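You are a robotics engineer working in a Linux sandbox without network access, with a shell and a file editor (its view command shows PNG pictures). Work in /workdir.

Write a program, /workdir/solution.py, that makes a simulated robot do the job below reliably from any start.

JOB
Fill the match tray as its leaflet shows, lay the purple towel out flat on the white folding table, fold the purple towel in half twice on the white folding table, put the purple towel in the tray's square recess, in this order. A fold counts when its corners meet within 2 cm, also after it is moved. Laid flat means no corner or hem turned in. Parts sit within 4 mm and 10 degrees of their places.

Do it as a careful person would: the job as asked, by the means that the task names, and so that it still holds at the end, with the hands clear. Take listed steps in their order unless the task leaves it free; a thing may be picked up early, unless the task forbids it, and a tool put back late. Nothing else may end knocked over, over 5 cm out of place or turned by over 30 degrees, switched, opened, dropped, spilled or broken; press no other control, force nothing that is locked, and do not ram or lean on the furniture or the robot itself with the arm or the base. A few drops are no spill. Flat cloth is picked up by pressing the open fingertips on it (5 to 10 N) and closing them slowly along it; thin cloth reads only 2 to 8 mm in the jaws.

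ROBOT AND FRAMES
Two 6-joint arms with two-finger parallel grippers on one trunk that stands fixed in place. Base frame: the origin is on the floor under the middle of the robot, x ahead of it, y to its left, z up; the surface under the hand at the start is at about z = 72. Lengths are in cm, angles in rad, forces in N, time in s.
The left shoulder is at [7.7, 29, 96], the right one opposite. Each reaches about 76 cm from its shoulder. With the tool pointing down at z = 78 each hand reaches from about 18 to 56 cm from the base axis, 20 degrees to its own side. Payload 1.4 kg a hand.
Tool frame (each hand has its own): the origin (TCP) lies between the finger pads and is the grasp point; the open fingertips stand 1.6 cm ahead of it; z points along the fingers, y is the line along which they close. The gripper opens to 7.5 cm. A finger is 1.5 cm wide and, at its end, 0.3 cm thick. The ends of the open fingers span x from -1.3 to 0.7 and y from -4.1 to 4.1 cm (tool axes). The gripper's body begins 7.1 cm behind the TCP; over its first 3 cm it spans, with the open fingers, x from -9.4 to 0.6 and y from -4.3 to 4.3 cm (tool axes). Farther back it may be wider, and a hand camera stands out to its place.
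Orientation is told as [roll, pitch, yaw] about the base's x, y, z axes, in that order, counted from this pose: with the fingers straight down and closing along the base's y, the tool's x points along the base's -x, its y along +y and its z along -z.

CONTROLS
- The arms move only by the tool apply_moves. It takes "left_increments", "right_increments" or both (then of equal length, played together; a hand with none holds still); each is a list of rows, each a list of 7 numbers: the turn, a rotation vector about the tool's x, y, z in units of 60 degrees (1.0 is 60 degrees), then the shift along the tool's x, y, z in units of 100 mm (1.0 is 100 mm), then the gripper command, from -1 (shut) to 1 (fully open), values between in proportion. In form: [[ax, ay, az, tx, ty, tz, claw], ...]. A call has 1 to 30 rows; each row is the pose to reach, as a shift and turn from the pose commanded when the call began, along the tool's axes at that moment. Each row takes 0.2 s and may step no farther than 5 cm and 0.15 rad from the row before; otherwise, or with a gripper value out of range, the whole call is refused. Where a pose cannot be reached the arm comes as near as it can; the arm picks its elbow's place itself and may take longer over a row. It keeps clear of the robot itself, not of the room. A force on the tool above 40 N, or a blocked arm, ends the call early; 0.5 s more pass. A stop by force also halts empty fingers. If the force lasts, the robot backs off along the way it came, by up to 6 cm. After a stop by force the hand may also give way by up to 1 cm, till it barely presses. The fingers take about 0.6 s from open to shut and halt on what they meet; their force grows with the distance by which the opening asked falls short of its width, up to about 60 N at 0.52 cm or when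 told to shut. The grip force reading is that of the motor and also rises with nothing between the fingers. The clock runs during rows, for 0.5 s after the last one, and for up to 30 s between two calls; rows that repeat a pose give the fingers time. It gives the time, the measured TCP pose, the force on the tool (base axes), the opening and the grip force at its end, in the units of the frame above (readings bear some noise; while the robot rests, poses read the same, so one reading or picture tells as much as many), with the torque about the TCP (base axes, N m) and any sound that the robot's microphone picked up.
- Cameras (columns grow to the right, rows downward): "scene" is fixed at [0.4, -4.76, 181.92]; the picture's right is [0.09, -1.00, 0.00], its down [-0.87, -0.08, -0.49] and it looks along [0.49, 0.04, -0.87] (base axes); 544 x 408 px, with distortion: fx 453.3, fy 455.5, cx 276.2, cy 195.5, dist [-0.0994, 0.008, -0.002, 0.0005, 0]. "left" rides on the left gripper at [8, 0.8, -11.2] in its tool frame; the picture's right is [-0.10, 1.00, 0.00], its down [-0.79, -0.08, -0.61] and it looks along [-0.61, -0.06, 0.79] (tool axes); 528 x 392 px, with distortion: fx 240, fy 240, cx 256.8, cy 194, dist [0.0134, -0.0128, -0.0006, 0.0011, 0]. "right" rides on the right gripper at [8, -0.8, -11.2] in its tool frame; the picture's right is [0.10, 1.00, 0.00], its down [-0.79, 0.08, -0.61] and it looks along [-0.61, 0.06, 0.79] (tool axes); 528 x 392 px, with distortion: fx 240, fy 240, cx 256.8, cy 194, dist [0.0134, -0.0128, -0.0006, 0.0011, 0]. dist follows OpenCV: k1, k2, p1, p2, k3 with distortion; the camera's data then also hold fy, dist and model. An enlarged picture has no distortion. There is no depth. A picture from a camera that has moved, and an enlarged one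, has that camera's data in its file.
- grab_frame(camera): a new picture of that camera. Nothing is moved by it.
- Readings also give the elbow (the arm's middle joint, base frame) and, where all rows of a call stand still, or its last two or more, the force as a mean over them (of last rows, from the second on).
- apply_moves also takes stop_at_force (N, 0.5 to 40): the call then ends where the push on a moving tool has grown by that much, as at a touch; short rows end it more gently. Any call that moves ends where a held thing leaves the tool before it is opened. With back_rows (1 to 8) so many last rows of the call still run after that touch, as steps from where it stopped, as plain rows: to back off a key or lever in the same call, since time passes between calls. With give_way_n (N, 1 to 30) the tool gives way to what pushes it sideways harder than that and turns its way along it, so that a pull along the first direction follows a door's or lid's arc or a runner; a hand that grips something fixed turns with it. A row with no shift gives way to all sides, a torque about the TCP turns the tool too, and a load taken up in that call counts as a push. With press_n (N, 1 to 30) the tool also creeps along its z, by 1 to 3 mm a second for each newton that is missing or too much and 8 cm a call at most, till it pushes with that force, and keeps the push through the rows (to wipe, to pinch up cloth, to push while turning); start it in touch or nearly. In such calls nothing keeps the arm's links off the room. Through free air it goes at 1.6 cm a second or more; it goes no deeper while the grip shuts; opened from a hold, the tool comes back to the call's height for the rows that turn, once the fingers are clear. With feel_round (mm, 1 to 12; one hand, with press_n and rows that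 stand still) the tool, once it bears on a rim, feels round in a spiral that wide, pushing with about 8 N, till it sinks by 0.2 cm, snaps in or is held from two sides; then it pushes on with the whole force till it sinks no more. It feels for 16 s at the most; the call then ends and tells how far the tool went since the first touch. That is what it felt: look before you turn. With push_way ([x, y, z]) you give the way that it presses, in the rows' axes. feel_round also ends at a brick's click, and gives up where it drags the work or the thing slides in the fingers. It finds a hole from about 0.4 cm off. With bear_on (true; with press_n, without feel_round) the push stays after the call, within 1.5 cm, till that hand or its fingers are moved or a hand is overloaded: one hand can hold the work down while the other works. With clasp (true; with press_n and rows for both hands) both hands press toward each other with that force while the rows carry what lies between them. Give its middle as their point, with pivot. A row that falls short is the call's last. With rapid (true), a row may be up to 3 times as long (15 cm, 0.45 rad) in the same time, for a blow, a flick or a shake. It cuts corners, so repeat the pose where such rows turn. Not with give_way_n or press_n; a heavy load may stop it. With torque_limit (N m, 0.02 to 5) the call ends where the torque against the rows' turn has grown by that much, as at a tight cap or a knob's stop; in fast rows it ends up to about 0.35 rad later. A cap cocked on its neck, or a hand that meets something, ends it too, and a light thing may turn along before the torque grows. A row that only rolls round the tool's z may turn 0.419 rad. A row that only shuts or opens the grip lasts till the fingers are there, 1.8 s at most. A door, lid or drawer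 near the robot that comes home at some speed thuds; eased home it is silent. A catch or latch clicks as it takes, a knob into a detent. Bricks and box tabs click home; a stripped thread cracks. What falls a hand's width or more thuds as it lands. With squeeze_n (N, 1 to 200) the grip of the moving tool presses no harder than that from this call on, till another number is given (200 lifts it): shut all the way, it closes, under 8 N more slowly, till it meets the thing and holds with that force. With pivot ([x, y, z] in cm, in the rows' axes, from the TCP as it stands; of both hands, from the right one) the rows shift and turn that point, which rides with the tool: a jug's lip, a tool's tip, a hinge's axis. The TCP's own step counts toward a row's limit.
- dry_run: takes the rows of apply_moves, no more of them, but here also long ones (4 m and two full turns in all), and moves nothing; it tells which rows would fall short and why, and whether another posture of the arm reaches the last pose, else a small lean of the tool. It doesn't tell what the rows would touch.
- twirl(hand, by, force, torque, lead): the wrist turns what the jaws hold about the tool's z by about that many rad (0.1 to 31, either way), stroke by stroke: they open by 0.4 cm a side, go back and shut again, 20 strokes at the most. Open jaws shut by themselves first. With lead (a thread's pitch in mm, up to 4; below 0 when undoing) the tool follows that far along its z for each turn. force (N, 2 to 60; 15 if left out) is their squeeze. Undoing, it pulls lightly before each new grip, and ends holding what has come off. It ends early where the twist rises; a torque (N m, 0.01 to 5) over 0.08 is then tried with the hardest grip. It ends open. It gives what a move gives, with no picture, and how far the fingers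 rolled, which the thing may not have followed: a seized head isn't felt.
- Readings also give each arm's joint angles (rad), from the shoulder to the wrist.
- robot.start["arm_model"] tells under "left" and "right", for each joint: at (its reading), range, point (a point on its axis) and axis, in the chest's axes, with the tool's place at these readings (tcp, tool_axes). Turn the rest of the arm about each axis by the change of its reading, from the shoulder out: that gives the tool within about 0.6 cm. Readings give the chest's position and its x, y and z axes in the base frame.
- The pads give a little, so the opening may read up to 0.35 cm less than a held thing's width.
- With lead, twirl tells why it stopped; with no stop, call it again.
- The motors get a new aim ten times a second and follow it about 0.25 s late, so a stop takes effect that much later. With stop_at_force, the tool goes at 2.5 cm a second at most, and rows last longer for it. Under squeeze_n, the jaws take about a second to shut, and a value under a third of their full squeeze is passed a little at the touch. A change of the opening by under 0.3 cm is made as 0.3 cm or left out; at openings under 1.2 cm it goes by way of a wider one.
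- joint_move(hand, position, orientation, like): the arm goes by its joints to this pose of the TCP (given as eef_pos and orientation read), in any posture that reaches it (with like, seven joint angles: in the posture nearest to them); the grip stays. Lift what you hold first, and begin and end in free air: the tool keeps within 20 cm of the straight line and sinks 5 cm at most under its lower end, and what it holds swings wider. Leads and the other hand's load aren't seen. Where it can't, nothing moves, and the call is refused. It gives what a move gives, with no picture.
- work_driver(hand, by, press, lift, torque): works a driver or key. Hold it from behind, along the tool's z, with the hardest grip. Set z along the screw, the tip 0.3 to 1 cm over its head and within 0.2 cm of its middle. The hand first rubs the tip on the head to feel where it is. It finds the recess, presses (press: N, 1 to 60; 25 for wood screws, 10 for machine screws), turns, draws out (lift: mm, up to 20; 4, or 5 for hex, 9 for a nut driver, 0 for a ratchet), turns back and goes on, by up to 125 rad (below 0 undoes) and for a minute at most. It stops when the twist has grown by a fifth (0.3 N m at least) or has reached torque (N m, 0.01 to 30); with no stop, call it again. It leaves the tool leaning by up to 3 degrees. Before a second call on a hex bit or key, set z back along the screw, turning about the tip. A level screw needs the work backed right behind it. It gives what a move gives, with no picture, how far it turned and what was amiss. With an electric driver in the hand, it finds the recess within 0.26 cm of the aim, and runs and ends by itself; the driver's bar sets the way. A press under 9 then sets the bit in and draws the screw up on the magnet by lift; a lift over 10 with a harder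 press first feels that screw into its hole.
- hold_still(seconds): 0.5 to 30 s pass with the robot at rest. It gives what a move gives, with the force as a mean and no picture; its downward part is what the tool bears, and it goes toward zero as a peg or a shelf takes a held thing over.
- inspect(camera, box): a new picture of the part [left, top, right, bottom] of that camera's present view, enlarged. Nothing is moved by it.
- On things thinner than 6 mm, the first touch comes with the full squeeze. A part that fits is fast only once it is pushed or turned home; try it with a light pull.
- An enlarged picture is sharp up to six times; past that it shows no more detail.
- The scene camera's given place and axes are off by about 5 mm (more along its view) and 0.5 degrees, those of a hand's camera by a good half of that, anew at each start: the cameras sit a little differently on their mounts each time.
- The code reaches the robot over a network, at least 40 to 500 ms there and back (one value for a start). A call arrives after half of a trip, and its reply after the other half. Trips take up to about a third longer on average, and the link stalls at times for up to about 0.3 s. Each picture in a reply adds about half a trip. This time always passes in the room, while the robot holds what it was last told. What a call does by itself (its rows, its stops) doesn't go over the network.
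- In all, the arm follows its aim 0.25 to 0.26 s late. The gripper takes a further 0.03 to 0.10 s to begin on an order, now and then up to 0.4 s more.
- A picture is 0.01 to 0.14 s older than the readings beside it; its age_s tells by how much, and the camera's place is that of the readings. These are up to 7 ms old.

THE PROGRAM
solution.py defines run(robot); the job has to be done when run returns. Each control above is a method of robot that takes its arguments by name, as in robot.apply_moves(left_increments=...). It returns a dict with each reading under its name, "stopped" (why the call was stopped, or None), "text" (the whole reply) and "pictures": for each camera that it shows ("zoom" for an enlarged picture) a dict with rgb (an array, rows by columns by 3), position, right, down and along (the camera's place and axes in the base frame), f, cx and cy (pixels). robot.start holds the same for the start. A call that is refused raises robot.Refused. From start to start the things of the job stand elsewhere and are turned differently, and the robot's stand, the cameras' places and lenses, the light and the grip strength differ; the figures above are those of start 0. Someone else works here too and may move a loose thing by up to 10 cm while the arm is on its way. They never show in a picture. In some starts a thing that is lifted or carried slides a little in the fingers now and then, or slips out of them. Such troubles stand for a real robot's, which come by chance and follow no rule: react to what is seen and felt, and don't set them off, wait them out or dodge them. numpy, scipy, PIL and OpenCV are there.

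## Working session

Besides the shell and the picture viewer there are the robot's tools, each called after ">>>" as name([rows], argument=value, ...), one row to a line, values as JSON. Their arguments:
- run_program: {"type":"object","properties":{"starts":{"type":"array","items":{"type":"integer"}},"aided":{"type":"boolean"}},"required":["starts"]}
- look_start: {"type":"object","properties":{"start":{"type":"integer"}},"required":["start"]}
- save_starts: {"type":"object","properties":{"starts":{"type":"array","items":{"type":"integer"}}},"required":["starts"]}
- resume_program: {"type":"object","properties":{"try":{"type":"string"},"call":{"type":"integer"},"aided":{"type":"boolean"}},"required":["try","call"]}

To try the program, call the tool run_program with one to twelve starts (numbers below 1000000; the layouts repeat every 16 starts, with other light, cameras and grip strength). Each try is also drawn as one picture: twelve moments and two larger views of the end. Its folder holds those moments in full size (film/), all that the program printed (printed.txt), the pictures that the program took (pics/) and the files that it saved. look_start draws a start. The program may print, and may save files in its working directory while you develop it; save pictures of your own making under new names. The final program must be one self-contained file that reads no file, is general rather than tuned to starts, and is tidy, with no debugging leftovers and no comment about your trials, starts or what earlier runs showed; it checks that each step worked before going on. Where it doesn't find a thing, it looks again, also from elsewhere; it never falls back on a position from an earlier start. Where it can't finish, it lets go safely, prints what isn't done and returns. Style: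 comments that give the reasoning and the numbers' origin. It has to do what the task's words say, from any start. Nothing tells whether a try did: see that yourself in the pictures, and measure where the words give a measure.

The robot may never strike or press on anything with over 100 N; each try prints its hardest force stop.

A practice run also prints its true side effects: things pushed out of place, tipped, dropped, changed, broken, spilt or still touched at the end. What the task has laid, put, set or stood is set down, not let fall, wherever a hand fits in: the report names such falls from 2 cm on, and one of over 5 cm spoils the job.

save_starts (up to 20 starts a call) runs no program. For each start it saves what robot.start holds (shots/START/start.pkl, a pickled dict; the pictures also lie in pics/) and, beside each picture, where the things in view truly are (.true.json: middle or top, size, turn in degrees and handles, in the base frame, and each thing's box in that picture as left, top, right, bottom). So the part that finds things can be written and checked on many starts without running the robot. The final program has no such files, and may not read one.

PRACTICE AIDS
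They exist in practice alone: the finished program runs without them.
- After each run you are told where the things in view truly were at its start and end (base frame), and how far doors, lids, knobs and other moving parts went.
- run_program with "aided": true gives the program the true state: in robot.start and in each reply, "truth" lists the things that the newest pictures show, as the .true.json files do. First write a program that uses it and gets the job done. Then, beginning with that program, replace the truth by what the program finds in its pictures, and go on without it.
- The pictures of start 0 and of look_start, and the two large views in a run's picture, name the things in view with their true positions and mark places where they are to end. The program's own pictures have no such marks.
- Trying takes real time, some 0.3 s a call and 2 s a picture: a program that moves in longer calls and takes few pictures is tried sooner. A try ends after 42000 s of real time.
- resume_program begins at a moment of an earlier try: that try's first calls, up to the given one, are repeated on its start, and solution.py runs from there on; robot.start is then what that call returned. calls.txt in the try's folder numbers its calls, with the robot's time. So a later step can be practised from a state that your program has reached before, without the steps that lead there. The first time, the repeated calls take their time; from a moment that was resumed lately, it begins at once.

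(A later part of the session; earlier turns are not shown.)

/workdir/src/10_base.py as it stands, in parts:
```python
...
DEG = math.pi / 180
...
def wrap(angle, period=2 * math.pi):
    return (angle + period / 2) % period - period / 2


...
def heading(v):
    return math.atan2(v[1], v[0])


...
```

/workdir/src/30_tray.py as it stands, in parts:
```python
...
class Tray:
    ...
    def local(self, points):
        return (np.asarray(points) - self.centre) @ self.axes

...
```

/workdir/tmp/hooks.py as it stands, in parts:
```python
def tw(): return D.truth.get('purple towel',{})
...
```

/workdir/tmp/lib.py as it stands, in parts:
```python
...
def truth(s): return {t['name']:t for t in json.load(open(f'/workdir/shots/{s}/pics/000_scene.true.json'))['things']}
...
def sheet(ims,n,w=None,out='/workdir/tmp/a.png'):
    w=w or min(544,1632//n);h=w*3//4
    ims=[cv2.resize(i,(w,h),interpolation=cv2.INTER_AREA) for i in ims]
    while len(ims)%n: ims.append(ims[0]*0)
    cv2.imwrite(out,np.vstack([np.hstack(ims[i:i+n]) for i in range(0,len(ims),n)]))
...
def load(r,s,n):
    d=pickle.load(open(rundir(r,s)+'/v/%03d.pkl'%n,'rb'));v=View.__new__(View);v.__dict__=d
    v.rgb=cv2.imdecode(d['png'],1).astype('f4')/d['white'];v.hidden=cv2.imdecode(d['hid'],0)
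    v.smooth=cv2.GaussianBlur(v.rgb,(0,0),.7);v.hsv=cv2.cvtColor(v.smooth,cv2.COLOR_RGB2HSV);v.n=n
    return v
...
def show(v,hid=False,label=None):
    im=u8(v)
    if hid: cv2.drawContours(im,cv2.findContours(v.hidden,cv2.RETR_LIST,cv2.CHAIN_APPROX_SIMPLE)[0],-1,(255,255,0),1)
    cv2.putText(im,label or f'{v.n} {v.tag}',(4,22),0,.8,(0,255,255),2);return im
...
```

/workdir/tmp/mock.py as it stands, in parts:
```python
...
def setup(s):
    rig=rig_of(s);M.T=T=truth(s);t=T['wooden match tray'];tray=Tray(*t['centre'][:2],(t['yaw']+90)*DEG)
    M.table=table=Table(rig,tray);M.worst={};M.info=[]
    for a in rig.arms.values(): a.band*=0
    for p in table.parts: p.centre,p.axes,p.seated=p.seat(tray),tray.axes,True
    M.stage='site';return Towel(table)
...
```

```bash
cd /workdir; cat tmp/mock.py; echo ------; cat tmp/x0.py; echo ------; cat tmp/hooks.py; echo -----; cat tmp/e9.py; echo -----; cat tmp/lib.py; sed -n 1,200p src/50_fill.py
```

```text
# kinematic dry run of the cloth stages on every layout: mock.py "[starts]" [noise]
exec(open('/workdir/tmp/lib.py').read())
class M: stage='';worst={}
def gap2(poses): return spacing(poses)
def gap2_old(poses):
    clouds=[]
    for arm,(p,R) in poses.items():
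        j=arm.skeleton(arm.joints(p,R)[0])[0];clouds.append(np.r_[np.linspace(j[1],j[2],6),j[3:4],p+gripper_points(arm,3.0)@R.T])
    r=np.where(np.arange(len(clouds[0]))<7,5.0,0.0);return (cdist(*clouds)-r-r[:,None]).min()
def play(self,tracks,touching,options):
    n=len(next(iter(tracks.values())))
    for i in range(n):
        poses={a:a.pose[:2] for a in self.arms.values()};w=M.worst.setdefault(M.stage,[9,9,9])
        for arm,t in tracks.items():
            q,st=solve(arm.side,*t[i][:2]);p,R=arm.pose_at(q);w[0]=min(w[0],(q-LIMITS[:,0]).min(),(LIMITS[:,1]-q).min())
            w[1]=min(w[1],M.table.clearance(p+gripper_points(arm,3.0)@R.T,None,False));poses[arm]=p,R
        if norm(np.subtract(*[x[0] for x in poses.values()]))<45: w[2]=min(w[2],gap2(poses))
    for arm,t in tracks.items():
        arm.command,arm.opening=t[-1][:2],t[-1][2];arm.read=solve(arm.side,*arm.command)[0];arm.gap=max(.9,arm.opening)
Rig.play=play;Rig.renew=lambda s,a:None;Rig.look=lambda s,*a,**k:s.scene;Arm.pushing=lambda s,p,R,f:(p,R)
def bare_table(*v,**k):
    chart=Chart((10,-70),(75,80),.5);P=np.dstack([chart.xy,chart.xy[...,0]*0+72]).reshape(-1,3);u,w,_=M.table.tray.local(P).T
    k=M.T['black ball rest'];L=(P-k['centre'])@rot([0,0,k['yaw']*DEG])
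    bare=(u>-20)&(u<27)&(w>11)&(w<75)&~((abs(L[:,0])<3.5)&(abs(L[:,1])<12))&(P[:,0]>19)
    return chart,cv2.distanceTransform(np.pad(bare.reshape(chart.xy.shape[:2]),1).astype('u1'),cv2.DIST_L2,5)[1:-1,1:-1]*.5
Grasp.found_by=lambda s,*a:s
Table.update_tray=lambda *a:None
def att(R): return round(hand_yaw(R)/DEG),round(math.asin(-R[2,0])/DEG)
_p=pinch;_r=release;_ps=Towel.plan_stow
def ps(s,a,f):
    r=_ps(s,a,f);M.info.append('STOW tilt %d u %.1f'%(att(r[2])[1],s.table.tray.local(r[1].rim)[0]-RECESS_U));return r
Towel.plan_stow=ps
def pinch(rig,g,ax): M.info.append(M.stage+' '+str([att(R) for R in ax.values()]).replace(' ',''));return _p(rig,g,ax)
def release(rig,g,ax): M.info.append('>'+str([att(R) for R in ax.values()]).replace(' ',''));return _r(rig,g,ax)
def setup(s):
    rig=rig_of(s);M.T=T=truth(s);t=T['wooden match tray'];tray=Tray(*t['centre'][:2],(t['yaw']+90)*DEG)
    M.table=table=Table(rig,tray);M.worst={};M.info=[]
    for a in rig.arms.values(): a.band*=0
    for p in table.parts: p.centre,p.axes,p.seated=p.seat(tray),tray.axes,True
    M.stage='site';return Towel(table)
if __name__=='__main__':
  rs=np.random.RandomState(1);noise=float(sys.argv[2]) if len(sys.argv)>2 else 0
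  for s in eval(sys.argv[1]):
    t0=time.time();tw=setup(s);rig=tw.rig;S=tw.site;tray=tw.table.tray;out=[]
    if noise: S=Figure.upright(S.middle+np.r_[rs.randn(2)*noise,0],TOWEL/2,heading(S.ahead)+rs.randn()*3*DEG*noise)
    try:
        for i in 1,-1:
            M.stage='spread%d'%i;tw.middle=S.middle;tw.spread([(1,0,[S.hem(i,1),S.hem(i,-1)])]);rig.park(*tw.hands)
        M.stage='fold1';tw.folds=0;out.append(tw.fold(S))
        c=S.corners;mid={j:(c[1,j]+c[-1,j])/2 for j in(1,-1)};H=Figure(np.array([c[-1,-1],mid[-1],mid[1],c[-1,1]]))
        rig.park(*tw.hands);M.stage='unfold1';tw.folds=1;out.append(tw.unfold(H));rig.park(*tw.hands);M.stage='fold2';tw.folds=1;out.append(tw.fold(H))
        Q=Figure(np.array([c[-1,1],mid[1],S.middle,(c[-1,-1]+c[-1,1])/2]));rig.park(*tw.hands);M.stage='unfold2';tw.folds=2;out.append(tw.unfold(Q));rig.park(*tw.hands);M.stage='stow';tw.stow(Q)
    except (Trouble,Mishap) as e: out.append(repr(e))
    print(s,'tray',tray.centre[:2],'site',S.middle[:2],round(heading(S.ahead)/DEG),out,'%.0fs'%(time.time()-t0),' '.join(M.info))
    print('      ',{k:np.round(w,2).tolist() for k,w in M.worst.items() if k!='site'})
------

# ---- resume harness
def revive(robot,run,start,n):
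    class F: pass
    f=F();f.start=_pk.load(open('/workdir/shots/%d/start.pkl'%start,'rb'));f.Refused=robot.Refused
    rig=Rig(f);rig.robot=_Spy(robot)
    d=_pk.load(open('/workdir/runs/%03d_start%d/v/%03d.pkl'%(run,start,n),'rb'));assert d['cam']=='scene'
    rig.scene.c,rig.scene.R=d['c'],d['R']
    for s,a in rig.arms.items():
        for k in('offset','shift','eye','eye_axes','opening'): setattr(a,k,d['arms'][s][k])
    rig.take(rig.robot.hold_still(seconds=0.5))
    for a in rig.arms.values(): a.command=forward(a.side,a.read);rig.renew(a)
    t=d['truth']['wooden match tray'];tray=Tray(*t['centre'][:2],(t['yaw']+90)*DEG);table=Table(rig,tray)
    for p in table.parts: p.centre,p.axes,p.seated=p.seat(tray),tray.axes,True
    w=Towel.__new__(Towel);w.table,w.rig=table,rig;w.hands=dict(zip(rig.arms.values(),(1,-1)));w.tried=[];w.folds=None
    w.chart=Chart((10,-70),(75,80),.5);w.bare=np.full(w.chart.xy.shape[:2],9,"f4");w.middle=at(d['truth']['purple towel']['centre'],TABLE);w.site=Figure.upright(w.middle,TOWEL/2,0.)
    return w
def peek(rig,label,arm=None,point=None):
    D.tag=label
    if arm: rig.look(arm,[tip_of(arm) if point is None else point],7)
    else: rig.look()
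    D.tag='';log('PEEK',label,own().tolist())
    return own()
def run(robot):
    try: experiment(robot)
    except Exception as e: log(_tb.format_exc());print('error',repr(e))
------

def tw(): return D.truth.get('purple towel',{})
def own(): return np.array(tw().get('own_corners',np.zeros((4,3))),float)
def tilt_of(R): return round(hand_yaw(R)/DEG),round(math.asin(-R[2,0])/DEG)
def spread4():
    o=own();return 'maxH %.2f max3 %.2f'%(max(norm((a-b)[:2]) for a in o for b in o),max(norm(a-b) for a in o for b in o))
def corners_line(): return ['open',tw().get('lies_open',0),'top',tw().get('top_z'),own().tolist(),spread4()]
_oblong=Outline.oblong
def _ob(r):
    c=_oblong(r);f=c is not None and Figure(c);o=own()
    log('   outline area %.0f seen %.2f miss %.2f wavy %.2f'%(r.area,r.seen.mean(),getattr(r,'missing',9),getattr(r,'wavy',9)),f and (np.array(f.depths),np.array(f.widths)),
        'err',f and np.array([np.linalg.norm((o-k)[:,:2],axis=1).min() for k in c]))
    return c
Outline.oblong=_ob
spy(Towel,'see',lambda r,s:['folds',s.folds,bool(r[0]),[round(h[0],2) for h in sorted(r[1],reverse=True)[:4]],'\n      TRUE',*corners_line()])
spy(Towel,'find_site',lambda r,s:[r.middle,heading(r.ahead)/DEG])
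spy(Towel,'plan_spread',lambda r,s,h:[[(len(g.sides),g.point[:2]) for g in h],r and ['cost',round(float(r[0]),1),'way',r[5][0].round(1),[(a.side,tilt_of(r[1][a]),tilt_of(r[2][a])) for a in r[1]]]])
spy(Grasp,'found_by',lambda r,s,rig,arm:[arm.side,s.point,r and r.point-s.point,'to true',r and (lambda d:d[np.linalg.norm(d[:,:2],axis=1).argmin()])(own()-r.point)])
spy(G,'pinch',lambda r,rig,g,ax:[[(a.side,tilt_of(ax[a]),'gap',round(a.gap,2),'tip',tip_of(a),'bite',r[a]) for a in r]])
spy(G,'follow',lambda r,rig,curve,rows,start=0,end=1.:[rows,[(a.side[0],tip_of(a),'off',tip_of(a)-s[0],round(a.gap,2)) for a,s in curve(end).items()]])
spy(Towel,'fold');spy(Towel,'put_down');spy(Towel,'spread');spy(G,'review')
spy(Towel,'stowed',lambda r,s:[r,'END',s.table.tray.local(own()).round(1).tolist(),spread4(),'top',tw().get('top_z'),'\n     CORNERS',*corners_line()])
_move2=Rig.move
def _m2(self,paths,*a,**k):
    r=_move2(self,paths,*a,**k);f=_sys._getframe(1)
    if f.f_code.co_name in('pinch','release'):
        for arm in paths:
            g=f.f_locals['grasps'][arm];R=f.f_locals['axes'][arm];p,Q,_=arm.pose
            fi=g.finger(R,arm.gap);fo=fi*[1,-1,1];i,o=p+Q@fi-g.point,p+Q@fo-g.point
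            log('      ',f.f_code.co_name,arm.side[0],'inner %.2f z %.2f outer %.2f z %.2f gap %.2f'%(i@g.inward,i[2],o@g.inward,o[2],arm.gap),'F',arm.force)
    return r
Rig.move=_m2
_follow=follow
def follow(rig,curve,rows,start=0.,end=1.):
    _follow(rig,curve,rows,start,end)
    who=_sys._getframe(1).f_code.co_name
    if SHOTS and (who=='stow' or who=='fold' and rows==7 or who=='spread' and rows in(18,) or who=='unfold' and rows==4):
        D.tag=who+' %d'%rows
        arms=list(curve(0))
        if who!='spread': [rig.look(a,[tip_of(a)],8) for a in arms]
        if who!='fold' and rows>10: rig.look(None,[tip_of(a)-8*UP for a in arms],20)
        D.tag='';log('   own',own().tolist(),spread4())
SHOTS=True
def packet():
    """corner offsets in the packet's frame (x toward the fold-1 crease, y away from the fold-2 crease), top to bottom"""
    o=own();m=o.mean(0);d=unit((np.array(tw()['centre'])-m)*[1,1,0]);A=rot([0,0,heading(d)+math.pi/4])
    p=(o[np.argsort(-o[:,2])]-[0,0,72.3])@A
    return 'PACKET '+' '.join('[%.1f %.1f %.1f]'%tuple(q-p[-1]*[1,1,0]) for q in p)+' '+spread4()
spy(G,'transfer',lambda r,t,s,e,route,*a,**k:[bool(r),getattr(route,'args',[''])[0]] if _sys._getframe(2).f_code.co_name!='plan_spread' else [][0])
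spy(Towel,'plan_stow',lambda r,s,a,f:[tilt_of(r[2]),tilt_of(r[3]),'end',s.table.tray.local(r[1].point)])
spy(G,'scoop',lambda r,rig,a,g,R:['gap',round(a.gap,2),'tip',tip_of(a),'F',a.force])
spy(G,'approach',lambda r,rig,stops:[][0])
def closeups(self,tag,hand=True):
    """pictures for developing the corner check"""
    rig,table=self.rig,self.table
    rig.park(*self.hands,clear=square_about(self.middle,16))
    o=own();spots=[o[o[:,1].argmax()]]+([o[o[:,1].argmin()]] if self.folds==1 else [])
    for p in spots: D.tag=tag+' scene';rig.look(None,[p],5)
    if hand:
        D.tag=tag+' hand';arm=rig.arms['left' if tag!='stowed' else 'right']
        pose=table.lookout(arm,at(o.mean(0),TABLE),28)
        if pose:
            rig.go(arm,*pose,OPEN)
            for p in spots: rig.look(arm,[p],5)
    D.tag='';log('closeups',tag,'CORNERS',*corners_line())
_stowed=Towel.stowed
def _s(self):
    r=_stowed(self)
    if CLOSE: closeups(self,'stowed')
    return r
Towel.stowed=_s
CLOSE=True
-----

ROUNDS=16
FORCED=set()
def _cm(self,figure):
    closeups(self,'fold%d'%self.folds)
    o=own();d=np.linalg.norm((o[:,None]-o)[...,:2],axis=-1);worst=np.sort(d,1)[:,1].max() if self.folds==1 else d.max()
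    log('corners_meet true',worst)
    if D.time>820: return True
    if START%2 and self.folds not in FORCED and D.time<720: FORCED.add(self.folds);return False
    return worst<(1.6 if self.folds==1 else 1.8)
Towel.corners_meet=_cm
_see9=Towel.see
def _s9(self):
    if D.time>900 and self.folds is None or D.time>1000: raise Trouble('dev cap')
    return _see9(self)
Towel.see=_s9
_fetch9=fetch
def fetch(table,part):
    if D.time>640: raise Trouble('dev cap')
    return _fetch9(table,part)
_run=run
def run(robot):
    try: _run(robot)
    except Exception as e:
        log(_tb.format_exc()); print('error',repr(e))
    D.rig.look();log('FINAL CORNERS',*corners_line());print(spread4())
-----
import glob,pickle,json,time,sys
for f in sorted(glob.glob('/workdir/src/[1-8]0_*.py')): exec(compile(open(f).read(),f,'exec'))
np.set_printoptions(precision=2,suppress=True,linewidth=190)
def truth(s): return {t['name']:t for t in json.load(open(f'/workdir/shots/{s}/pics/000_scene.true.json'))['things']}
class Fake:
    def __init__(s,start): s.start=start
def rig_of(s): return Rig(Fake(pickle.load(open(f'/workdir/shots/{s}/start.pkl','rb'))))
def u8(v): return np.clip(v.rgb[:,:,::-1]*220,0,255).astype('u1').copy()
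def sheet(ims,n,w=None,out='/workdir/tmp/a.png'):
    w=w or min(544,1632//n);h=w*3//4
    ims=[cv2.resize(i,(w,h),interpolation=cv2.INTER_AREA) for i in ims]
    while len(ims)%n: ims.append(ims[0]*0)
    cv2.imwrite(out,np.vstack([np.hstack(ims[i:i+n]) for i in range(0,len(ims),n)]))
NAMES={'white ball':'white match ball','red ball':'red match ball','yellow ball':'yellow match ball','blue chalk':'blue match chalk','green chalk':'green match chalk','timer':'sand shot timer','pick':'capped tip pick','shaper':'round tip shaper'}
def rundir(r,s): return '/workdir/runs/%03d_start%d'%(r,s)
def load(r,s,n):
    d=pickle.load(open(rundir(r,s)+'/v/%03d.pkl'%n,'rb'));v=View.__new__(View);v.__dict__=d
    v.rgb=cv2.imdecode(d['png'],1).astype('f4')/d['white'];v.hidden=cv2.imdecode(d['hid'],0)
    v.smooth=cv2.GaussianBlur(v.rgb,(0,0),.7);v.hsv=cv2.cvtColor(v.smooth,cv2.COLOR_RGB2HSV);v.n=n
    return v
def views(r,s): return (load(r,s,n) for n in range(len(glob.glob(rundir(r,s)+'/v/*.pkl'))))
def show(v,hid=False,label=None):
    im=u8(v)
    if hid: cv2.drawContours(im,cv2.findContours(v.hidden,cv2.RETR_LIST,cv2.CHAIN_APPROX_SIMPLE)[0],-1,(255,255,0),1)
    cv2.putText(im,label or f'{v.n} {v.tag}',(4,22),0,.8,(0,255,255),2);return im
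def dots(im,px,col=(0,255,0),r=1):
    for p in np.reshape(px,(-1,2)):
        if np.isfinite(p).all() and abs(p).max()<5000: cv2.circle(im,(int(round(p[0])),int(round(p[1]))),r,col,-1)
    return im


# ------------------------------------------------------------------------------------- what stands on the table

# The robot's own shelf, measured in side views, and the 7 mm that the robot keeps from it.
SHELF = np.array([[-9.0, -46.0, 80.8], [16.7, 46.0, 88.9]])
LEAFLET = 28.0      # the leaflet's foot lies this far along the tray from its middle, and it leans away from there


@functools.cache
def gripper_points(arm, opening):
    """Points all over the outside of the fingers, the gripper's body, the wrist and the camera, in the tool's axes."""
    points = []
    for z in np.arange(TIP, FINGER[-1, 0], -0.75):
        low, high, thick = (np.interp(-z, -FINGER[:, 0], FINGER[:, i]) for i in (1, 2, 3))
        points += [(x, sign * (opening / 2 + y), z) for x in np.linspace(low, high, 2 + int((high - low) / 1.5))
                   for y in (0, thick) for sign in (-1, 1)]
    points += itertools.product(np.linspace(-9.4, 0.7, 5), np.linspace(-5, 5, 5), (-6.5, -9.0))
    points += [(-4.4 + 3.6 * d[0], 3.6 * d[1], z) for d in ring(np.zeros(3), 1, 8)[0] for z in (-12, -16, -20)]
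    points += [(x, 0, -11.8) for x in (1, 3, 5)]
    points += itertools.product((7.2, 10.4), np.sign(arm.eye[1]) * 0.8 + np.array([-1.6, 1.6]), (-10.5, -13.7))
    return np.array(points)


def outside_box(points, low, high):
    return np.linalg.norm(np.maximum(np.maximum(low - points, points - high), 0), axis=-1)


class Table:
    """The tray, the parts and the towel, as last seen."""

    def __init__(self, rig, tray):
        self.rig, self.tray, self.first_tray = rig, tray, tray
        self.parts = [Part(name) for name in KINDS]
        self.towel = np.zeros((0, 2))
        self.chart = self.room = None

    def holds(self, place):
        """Whether a place is in front of the robot and of the leaflet, not far from the tray and within reach."""
        u, v, _ = self.first_tray.local(place)
        return (place[0] > 12 and u < LEAFLET and abs(v) < 62
                and min(norm((place - shoulder)[:2]) for shoulder in SHOULDER.values()) < 72)

    def covered(self, view, parts, margin=0.25):
        """Where the robot or one of these parts covers a picture."""
        mask = view.hidden.copy()
        for part in parts:
            if part.centre is not None:
                mask |= hull_mask(view, part.contour(view, part.centre, part.axes), margin)
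        return mask

    def note(self, view):
        """Takes in where a picture shows the parts that are not in the tray yet."""
        corners = self.tray.corners()
        tray = hull_mask(view, np.r_[corners, corners - 1.8 * UP], 0.7)
        for part in sorted(self.parts, key=lambda part: not (part.ball and part.colour)):
            if part.seated:
                continue
            # A sliver of a ball has the colour of the pick or the shaper; wood and felt have those of three parts.
            others = [other for other in self.parts if other is not part and (other.seated or other.ball and other.colour)]
            blocked = self.covered(view, others, 0.5)
            if part.name in ('green chalk', 'timer', 'shaper'):
                blocked |= tray
            for likeness, centre, yaw in sorted(part.sightings(view, blocked), key=lambda seen: -seen[0]):
                if likeness > 0.45 and self.holds(centre) and all(norm(centre - no) > 1.5 for no in part.refuted):
                    same = part.centre is not None and norm(centre - part.centre) < 3
                    if likeness > min(part.likeness - 0.1 * same, 0.7):
                        part.centre, part.axes, part.likeness = centre, rot([0, 0, yaw]), likeness
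                    break

    def overview(self):
        """Parks the arms and takes in the table from the scene camera, with the towel and the bare ground."""
        rig = self.rig
        area = np.array([self.tray.point(u, v, TABLE) for u in (-20, LEAFLET) for v in (10, 52)])
        rig.park(*rig.arms.values(), clear=area)
        whole = rig.look()
        self.chart, self.room = bare_table(whole)
        self.towel = self.chart.xy[::3, ::3][self.chart.draw(whole, purple(whole), TABLE + 1.5)[::3, ::3] > 0.5]
        self.note(rig.look(None, area, 2.0))
        return whole

    def search(self, wanted):
        """Looks from one place after another until all the wanted parts have been seen clearly."""
        def found():
            return all(part.likeness > 0.6 for part in wanted)

        whole = self.overview()
        if not found():
            self.note(whole)
        for u, v in (-9, 25), (10, 25), (-9, 43), (12, 43), (-5, 0), (10, 0), (0, 62):
            views = self.views_of(self.tray.point(u, v, TABLE))
            while not found() and (view := next(views, None)):
                self.note(view)

    @staticmethod
    def lookout(arm, target, distance):
        """The pose, as upright as the arm allows, from which a hand's camera shows a place; or None."""
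        poses = (vantage(arm, target, heading(target - SHOULDER[arm.side]) + turn * DEG, tilt * DEG, distance)
                 for turn in (0, 30, -30) for tilt in (0, 8, 15, 25, 35))
        return next(((p, R) for p, R in poses if arm.slack(p, R) > 0.1 and p[0] > 22 and p[2] > 84
                     and (p + R @ arm.eye)[2] > 94), None)

    def views_of(self, target, distance=34, margin=None):
        """Yields a picture of a place from each hand that can get one, the nearer arm first."""
        for arm in sorted(self.rig.arms.values(), key=lambda arm: norm(target - SHOULDER[arm.side])):
            pose = self.lookout(arm, target, distance)
            if pose:
                self.rig.go(arm, *pose, OPEN)
                yield self.rig.look(arm, margin and [target], margin)

    def clearance(self, points, skip=None, ground=True):
        """How near some points come to the parts (but skip), the shelf, the leaflet and, with ground, tray and table."""
        u, v, z = self.first_tray.local(points).T
        gaps = [outside_box(points, *SHELF), np.maximum(LEAFLET + 0.6 * (z - TABLE) - u, abs(v - 10) - 24)]
        if ground:
            half = np.array([*TRAY_HALF, 0])
            gaps += [z - TABLE - 0.3, outside_box(self.tray.local(points), -half, half + TRAY_TOP * UP)]
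        for part in self.parts:
            if part is not skip and part.centre is not None:
                own = (points - part.centre) @ part.axes
                if part.ball:
                    gaps.append(np.linalg.norm(own, axis=1) - BALL)
                else:
                    beside = np.hypot(own[:, 0], own[:, 1]) - part.half * (1.3 if part.square else 1)
                    gaps.append(np.hypot(np.maximum(beside, 0), np.maximum(abs(own[:, 2]) - part.height / 2, 0)))
        return min(gap.min() for gap in gaps)

    def measure_tray(self, view, carried=(), reaches=(0.6, 0.35, 0.2, 0.12)):
        """Fits the tray in a hand's picture, leaving out what the parts hide. Returns the fitted view, or None."""
        view = copy.copy(view)
        view.hidden = self.covered(view, [part for part in self.parts if part.seated] + list(carried), 0.35)
        fitted, quality = self.tray.fit(view, 0.006, 0.4, reaches)
        return fitted if quality > 0.55 else None

    def update_tray(self, arm, carried=()):
        """Finds the tray again from above, also if it has been moved; the parts in it go along."""
        for attempt in range(3):
            view = self.rig.look(arm)
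            fitted = self.measure_tray(view, carried, (1.0, 0.6, 0.35, 0.2))
            tray = self.tray.as_seen(view, fitted) if fitted else Tray.spot(self.rig.look() if attempt else view, self.tray)
            if tray:
                self.tray = tray
                for part in self.parts:
                    if part.seated:
                        part.centre, part.axes = part.seat(tray), tray.axes
            if fitted:
                return
        raise Trouble('the tray could not be found again')


# ---------------------------------------------------------------------------------------------- filling the tray

TILTS = (-38, -30, -20, -10, 0, 8, 15, 22, 28, 34)    # degrees
LEAN = 14 * DEG     # a part goes into its pocket leaning so, which puts its low edge 4 to 8 mm ahead of the high one
SQUEEZE = 30.0      # N; some ten times a ball's weight, and gentle enough for the chalk's card box


def width_in(part, axes, R):
    """How wide a part is between the jaws."""
    return 2 * part.half * (abs(R[:, 1] @ axes[:, :2]).sum() if part.square else 1)


def jaws_for(part, axes, R):
    """The opening that takes a part in with 8 mm to spare on each side."""
    return min(OPEN, width_in(part, axes, R) + 1.6)


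def hand_for(part, centre, R):
    """Where the TCP must be to hold an upright part or a ball with its middle there."""
    if part.ball:
        return centre - R @ [-0.3, 0, 0.5]
    # The fingertips take the top 1.2 to 2.2 cm only, so that they stay above the tray when the part is down in it.
    depth = min(part.height - 2.05, 1.6)
    return centre + (part.height / 2 - depth) * UP - R @ [0, 0, 1.2]


def hover_for(part, R):
    """The step from a grasp up to where the hand waits and looks, with the fingertips 2 cm over the part."""
    return (6.5 if part.ball else 4.0) * way_up(R)


def best_lean(table, arm, part, seat, R, body):
    """The side toward which a held part can best lean as it enters its pocket, as (room, slack, direction).

    It leans along the jaws, where its place in the hand is least well known; chalk leans onto a corner.
    """
    options, foot = [], at(seat, TRAY_FLOOR)
    for turn in (45, -45, 135, -135) if part.square else (0, 180):
        low = toward(hand_yaw(R) + turn * DEG)
        lean, p = rot(LEAN * np.cross(UP, low)), hand_for(part, seat, R)
        options.append((table.clearance(at(seat, TRAY_TOP - 0.4) + (p + body @ R.T - foot) @ lean.T, part, False),
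                        arm.slack(at(seat, TRAY_TOP) + lean @ (p - foot), lean @ R), low))
    return max(options, key=lambda option: min(option[0], 1.1, 6 * option[1] - 0.1) + 0.3 * R[:, 2] @ option[2])


def attitudes(part, centre, axes, askew):
    """The hand's axes that could hold a part, as (extra cost, tilt, axes). With askew, chalk is taken by its edges too."""
    for turn, tilt in itertools.product(range(0, 360, 15), TILTS):
        R = attitude(heading(axes[:, 0]) + turn * DEG, tilt * DEG)
        if not part.square or turn % 90 == 0:
```

```bash
cd /workdir; cat > tmp/lay.py <<'E'
exec(open('/workdir/tmp/mock.py').read().split("if __name__")[0])
print(list(truth(0)))
for s in range(16):
    T=truth(s);t=T['wooden match tray'];k=T['black ball rest'];tw=setup(s);tray=tw.table.tray
    sh=[v for n,v in T.items() if 'shirt' in n.lower()]
    print(s,'tray',tray.centre[:2],round(tray.yaw/DEG),'rest',tray.local(np.array(k['centre']))[:2],np.round(k['size'],1),round(wrap(k['yaw']-tray.yaw/DEG,180)),'site',tw.site.middle[:2],round(heading(tw.site.ahead)/DEG),'shirt',sh and (tray.local(np.array(sh[0]['centre']))[:2],np.round(sh[0]['size'],0)))
E
python3 tmp/lay.py; grep -n "def bare_table" -A28 src/40_parts.py src/30_tray.py src/50_fill.py | cut -d- -f3- ; grep -h find_site runs/026_*/dev.txt
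```

```text
['red match ball', 'yellow match ball', 'white match ball', 'blue match chalk', 'green match chalk', 'sand shot timer', 'capped tip pick', 'round tip shaper', 'purple towel', 'white folding table', "tray's square recess", 'wooden match tray', 'black ball rest', 'match tray leaflet']
0 tray [ 39.5 -29.9] 0 rest [-5.5 23.9] [ 6.  23.   1.2] -90 site [41. 15.] -8 shirt []
1 tray [ 39.5 -34.9] 0 rest [-2.5 23.2] [ 6.  23.   1.2] -89 site [40.  9.] 0 shirt []
2 tray [59.7  3.2] 45 rest [-5.44 23.97] [ 6.  23.   1.2] -90 site [43. 33.] -40 shirt []
3 tray [ 34.5 -19.9] 0 rest [-5.5 23.9] [ 6.  23.   1.2] -90 site [41. 25.] -8 shirt []
4 tray [ 39.5 -29.9] 0 rest [-5.5 23.9] [ 6.  23.   1.2] -90 site [41. 15.] -8 shirt []
5 tray [ 34.5 -34.9] 0 rest [-5.5 23.9] [ 6.  23.   1.2] -90 site [40. 10.] 0 shirt []
6 tray [ 39.5 -29.9] 0 rest [-5.5 23.9] [ 6.  23.   1.2] -90 site [41. 15.] -8 shirt []
7 tray [ 34.5 -34.9] 0 rest [-7.2 23.1] [ 6.  23.   1.2] 79 site [40. 10.] 0 shirt []
8 tray [ 34.5 -34.9] 0 rest [-5.5 23.9] [ 6.  23.   1.2] -90 site [40. 10.] 0 shirt []
9 tray [ 39.5 -29.9] 0 rest [-7.5 26.5] [ 6.  23.   1.2] -90 site [43. 17.] -16 shirt []
10 tray [ 39.5 -29.9] 0 rest [-7.4 23.3] [ 6.  23.   1.2] 88 site [41. 14.] -8 shirt []
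11 tray [ 34.5 -19.9] 0 rest [-6.4 22.9] [ 6.  23.   1.2] 89 site [41. 24.] -8 shirt []
12 tray [ 34.5 -39.9] 0 rest [-6.8 24.4] [ 6.  23.   1.2] -89 site [40.  6.] 0 shirt []
13 tray [ 39.5 -29.9] 0 rest [-5.5 23.9] [ 6.  23.   1.2] -90 site [41. 15.] -8 shirt []
14 tray [ 39.5 -29.9] 0 rest [-5.7 23.5] [ 6.  23.   1.2] 89 site [41. 15.] -8 shirt []
15 tray [ 39.5 -34.9] 0 rest [-3.4 22. ] [ 6.  23.   1.2] 88 site [40.  8.] 0 shirt []
src/30_tray.py:191:def bare_table(*views, towel_too=False):
    """A chart of the table, and on it how far (cm) each place is from anything that is not plain, white table.

    With towel_too, the towel and its shadow count as table.
    """
    chart, bare = Chart((10, -70), (75, 80), 0.5), False
    for view in views:
        white = (view.hsv[..., 2] > 0.55) & (view.hsv[..., 1] < 0.2) & (view.hidden == 0)
        bare |= chart.draw(view, white.astype(np.float32), TABLE) > 0.6
        if towel_too:
            bare |= cv2.dilate(chart.draw(view, purple(view), TABLE), np.ones((7, 7), np.uint8)) > 0.5
    return chart, cv2.distanceTransform(np.pad(bare, 1).astype(np.uint8), cv2.DIST_L2, 5)[1:-1, 1:-1] * chart.cell


def fingertips(rig, arm):
    """Where the two open fingertips are in their hand's picture; None unless both stand against something plain."""
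    p, R, _ = arm.pose
    apexes = [APEX * [1, sign, 1] + [0, sign * arm.gap / 2, 0] for sign in (-1, 1)]
    view = arm.camera(np.zeros(3), np.eye(3), rig.look(arm, [p + R @ apex for apex in apexes], 1.6))
    value, pixels = view.hsv[..., 2], []
    grid = np.stack(np.meshgrid(*map(np.arange, view.size)), -1)
    for apex in apexes:
        expected, scale = view.project(apex), view.scale(apex)
        ahead = unit(view.project(apex + [0.05, 0, 0.1]) - expected)
        near = np.linalg.norm(grid - expected, axis=-1) < 1.4 * scale
        dark, bright = np.percentile(value[near], [4, 60])
        finger = (near & (value < (dark + bright) / 2)).astype(np.uint8)
        contours = cv2.findContours(finger, cv2.RETR_EXTERNAL, cv2.CHAIN_APPROX_NONE)[0]
        if bright - dark < 0.2 or not contours:
[ 349.7 1189 p63] find_site [41. 14. 72.] -8.0
[ 350.0 1136 p59] find_site [40.  9. 72.] 0.0
[ 397.0 1192 p57] find_site [41. 24. 72.] -8.0
[ 372.5 1186 p57] find_site [41. 14. 72.] -8.0
[ 342.4 1060 p54] find_site [40.  9. 72.] 0.0
[ 403.8 1373 p65] find_site [41. 14. 72.] -8.0
[ 394.0 1297 p60] find_site [40.  9. 72.] 0.0
[ 331.1 1095 p54] find_site [41. 17. 72.] -8.0
[ 399.7 1267 p57] find_site [41. 23. 72.] -8.0
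[ 319.5 1014 p55] find_site [40.  5. 72.] 0.0
[ 436.2 1410 p60] find_site [41. 14. 72.] -8.0
[ 383.5 1346 p66] find_site [41. 14. 72.] -8.0
```

View /workdir/start0/pics/000_scene.png

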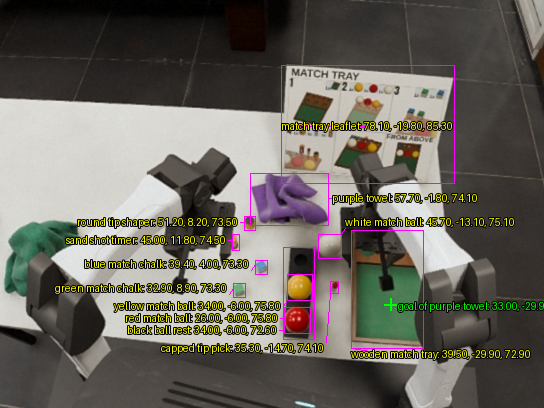

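```bash
cd /workdir; for r in 031 032 033 034 035 036 037 038; do d=$(ls -d runs/${r}_*/); echo $d $(ls $d/v | wc -l) $(grep -h "^SRC=" $d/solution.py 2>/dev/null | cut -d';' -f9-); grep RES $d/dev.txt | tail -1 | cut -c18-150; done; cat tmp/sh.py; ls runs/036*/
```

```text
runs/031_start126/ 12 OUTUP=1.0;ROLL=50;ASIDE_=2.5;OUTUP=0.3
 RES out        [-0.1  0.3  1.7] [0.7 1.5 0.7] [1.2 0.5 0.5] A [31.4 41.2 72.3] maxH 1.66 max3 1.80 tip [35.06 43.69 74.96] F [ 1.5  
runs/032_start126/ 12 OUTUP=1.0;ROLL=50;ASIDE_=2.5;OUTUP=0.3;DEEP=4.6
 RES out        [-0.5  0.4  1.7] [0.2 1.6 0.6] [0.9 0.9 0.4] A [30.3 34.3 72.3] maxH 1.61 max3 1.97 tip [34.29 38.73 74.77] F [-1.9 -
runs/033_start126/ 21 OUTUP=1.0;NUDGES=[(1.7,(0,1.5)),(1.2,(0,1.5)),(1.2,(1.2,0)),(.7,(0,1.5)),(1.2,(0,-1.5)),(1.2,(-1.2,0))]
 RES up             [-0.7 -0.4  1.7] [0.5 0.8 0.8] [1.  0.1 0.5] A [30.6 29.8 72.3] maxH 1.77 max3 2.14 tip [31.39 27.22 75.97] F [-0
runs/034_start126/ 12 OUTUP=1.0;ROLL=30;ENDROLL=50;FURTHER=1.0;ASIDE_=3.5;HIGH=8.5;BACK=3.5
 RES up         [-0.6 -1.2  2.2] [0.3 0.5 1.4] [0.9 0.6 0.9] A [ 26.1 -25.2  72.7] maxH 2.34 max3 2.68 tip [ 30.37 -38.91  81.51] F [
runs/035_start126/ 12 OUTUP=1.0;ROLL=58;ENDROLL=58;FURTHER=0.5;ASIDE_=3.0;HIGH=4.0;BACK=0.8
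 RES up         [-0.9 -1.6  2.2] [0.3 0.5 1.4] [0.8 0.3 0.9] A [ 26.5 -23.6  72.7] maxH 2.55 max3 2.86 tip [ 30.02 -38.19  81.58] F [
runs/036_start126/ 14 OUTUP=1.0;ROLL=30;ENDROLL=30;FURTHER=-0.2;ASIDE_=3.5;HIGH=8.5;BACK=2.0;ENDZ=2.2
 RES up         [-0.7 -0.7  2.2] [0.3 1.  1.3] [0.9 0.7 0.9] A [ 26.2 -24.9  72.7] maxH 2.13 max3 2.49 tip [ 30.1  -36.91  82.34] F [
runs/037_start126/ 12 OUTUP=1.0;ROLL=30;ENDROLL=35;FURTHER=-0.2;ASIDE_=1.7;HIGH=8.5;BACK=1.8;ENDZ=2.4
 RES up         [-0.9 -1.4  2.1] [-0.2  0.3  1.2] [0.9 0.7 0.9] A [ 25.6 -23.4  72.7] maxH 2.77 max3 3.01 tip [ 29.38 -35.82  81.7 ] 
runs/038_start126/ 12 OUTUP=1.0;ROLL=30;ENDROLL=35;FURTHER=-0.2;ASIDE_=5.2;HIGH=9.0;BACK=2.0;ENDZ=2.4
 RES up         [-0.8 -1.4  2.2] [0.3 0.7 1.4] [0.8 0.5 0.9] A [ 26.7 -25.2  72.7] maxH 2.48 max3 2.80 tip [ 31.96 -37.24  82.46] F [
exec(open('/workdir/tmp/lib.py').read())
r,s,nc=map(int,sys.argv[1:4]);ns=list(map(int,sys.argv[4:]))
vs=[load(r,s,n) for n in ns] if ns else list(views(r,s))
sheet([show(v) for v in vs],nc)
calls.txt
dev.txt
film
film.png
pics
printed.txt
solution.py
v
```

```bash
cd /workdir; grep RES runs/036*/dev.txt | cut -c18-170; grep RES runs/031*/dev.txt | cut -c18-170; cat > tmp/q.py <<'E'
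exec(open('/workdir/tmp/lib.py').read())
vs=[load(36,126,n) for n in (8,9,10,13)]+[load(31,126,n) for n in (7,8,9,11)]
sheet([show(v) for v in vs],4)
E
python3 tmp/q.py
```

```text
RES start      [-0.4 -0.6  1.8] [0.4 0.8 0.8] [1.  0.1 0.5] A [30.  27.1 72.3] maxH 1.61 max3 2.03
RES scooped    [-0.6 -0.7  1.8] [0.5 0.8 0.8] [1.  0.1 0.5] A [30.5 28.  72.3] maxH 1.86 max3 2.21 tip [32.65 17.48 73.06] F [-0.8  -1.17  3.33] gap 0.73
RES t=0.15     [-0.8 -0.7  1.8] [0.3 0.8 0.8] [0.9 0.2 0.5] A [28.7 19.4 72.3] maxH 1.92 max3 2.32 tip [31.91 12.09 80.06] F [ 0.7 -0.2 -1.8] gap 0.73
RES t=1.00     [-0.6 -0.2  2.2] [0.2 1.2 1.2] [0.9 0.9 0.8] A [ 26.2 -25.   72.7] maxH 1.86 max3 2.33 tip [ 30.21 -31.38  80.57] F [-0.1  0.8 -0.6] gap 0
RES down 0.30  [-0.7 -0.6  2.1] [0.2 1.  1.3] [0.9 0.7 0.9] A [ 26.2 -24.9  72.7] maxH 2.06 max3 2.39 tip [ 30.17 -32.33  78.92] F [0.5 0.3 0.7] gap 0.73
RES down 0.55  [-0.7 -0.6  2.2] [0.3 1.1 1.3] [0.9 0.8 0.9] A [ 26.2 -25.   72.7] maxH 2.13 max3 2.49 tip [ 30.22 -32.87  77.48] F [-0.4 -0.4  0.2] gap 0
 RES down 0.80  [-0.7 -0.7  2.2] [0.3 1.1 1.3] [0.9 0.8 0.9] A [ 26.2 -25.   72.7] maxH 2.19 max3 2.55 tip [ 30.12 -33.23  75.93] F [-1.1  0.7 -0.1] gap 
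 RES down 1.00  [-0.7 -0.7  2.2] [0.3 1.  1.3] [0.9 0.8 0.9] A [ 26.2 -25.   72.7] maxH 2.19 max3 2.55 tip [ 30.06 -33.31  74.9 ] F [-0.4 -0.8  3.4] gap 
 RES open       [-0.7 -0.7  2.2] [0.3 1.1 1.3] [0.9 0.8 0.9] A [ 26.2 -25.   72.7] maxH 2.19 max3 2.55 tip [ 30.11 -32.38  75.41] F [-0.2 -0.2 -0.1] gap 
 RES out        [-0.7 -0.7  2.2] [0.3 1.  1.3] [0.9 0.7 0.9] A [ 26.2 -24.9  72.7] maxH 2.13 max3 2.49 tip [ 30.22 -36.36  76.35] F [-0.6  0.8  0.1] gap 
 RES up         [-0.7 -0.7  2.2] [0.3 1.  1.3] [0.9 0.7 0.9] A [ 26.2 -24.9  72.7] maxH 2.13 max3 2.49 tip [ 30.1  -36.91  82.34] F [-0.1  1.6 -2. ] gap 
RES start      [-0.4 -0.6  1.8] [0.4 0.8 0.8] [1.  0.1 0.5] A [30.  27.1 72.3] maxH 1.61 max3 2.03
RES touch      [-0.4 -0.6  1.8] [0.4 0.8 0.8] [1.  0.1 0.5] A [30.  27.1 72.3] maxH 1.61 max3 2.03 tip [32.66 27.24 74.14] F [-0.1 -0.5  4.9] gap 3.95
RES in .7      [-0.4 -0.5  1.8] [0.4 0.9 0.8] [1.  0.2 0.5] A [30.  27.  72.3] maxH 1.61 max3 2.03 tip [32.76 25.87 74.21] F [1.5 3.1 2.6] gap 3.95
RES half       [-0.4 -0.4  1.8] [0.4 1.  0.8] [0.9 0.3 0.5] A [29.7 26.5 72.3] maxH 1.61 max3 1.97 tip [32.38 25.27 73.63] F [0.  1.3 3. ] gap 2.66
RES shut       [-0.6 -0.4  2. ] [-0.1  0.5  1.9] [ 0.5 -0.1  1.1] A [29.9 26.1 72.7] maxH 1.14 max3 1.75 tip [32.18 24.62 73.3 ] F [0.28 1.33 3.2 ] gap 0
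RES dragged    [-0.6 -0.9  6.1] [0.1 0.5 5.7] [ 0.7 -0.1  4.8] A [31.9 39.9 76.3] maxH 1.57 max3 2.36 tip [34.42 38.36 77.3 ] F [-2.3 -1.5 -0.2] gap 0.73
 RES down       [-0.2 -0.2  2.4] [0.5 1.  2.2] [1.2 0.3 1.1] A [31.7 41.4 72.3] maxH 1.49 max3 2.47 tip [34.63 40.28 73.88] F [ 0.8 -0.4  0.6] gap 0.73
 RES open       [-0.1  0.   2.4] [0.8 1.3 1.9] [1.2 0.4 1.3] A [31.4 41.3 72.3] maxH 1.58 max3 2.44 tip [34.54 39.69 74.52] F [ 2.1  1.7 -1.1] gap 3.01
 RES out        [-0.1  0.3  1.7] [0.7 1.5 0.7] [1.2 0.5 0.5] A [31.4 41.2 72.3] maxH 1.66 max3 1.80 tip [35.06 43.69 74.96] F [ 1.5  1.5 -1.1] gap 3.01
```

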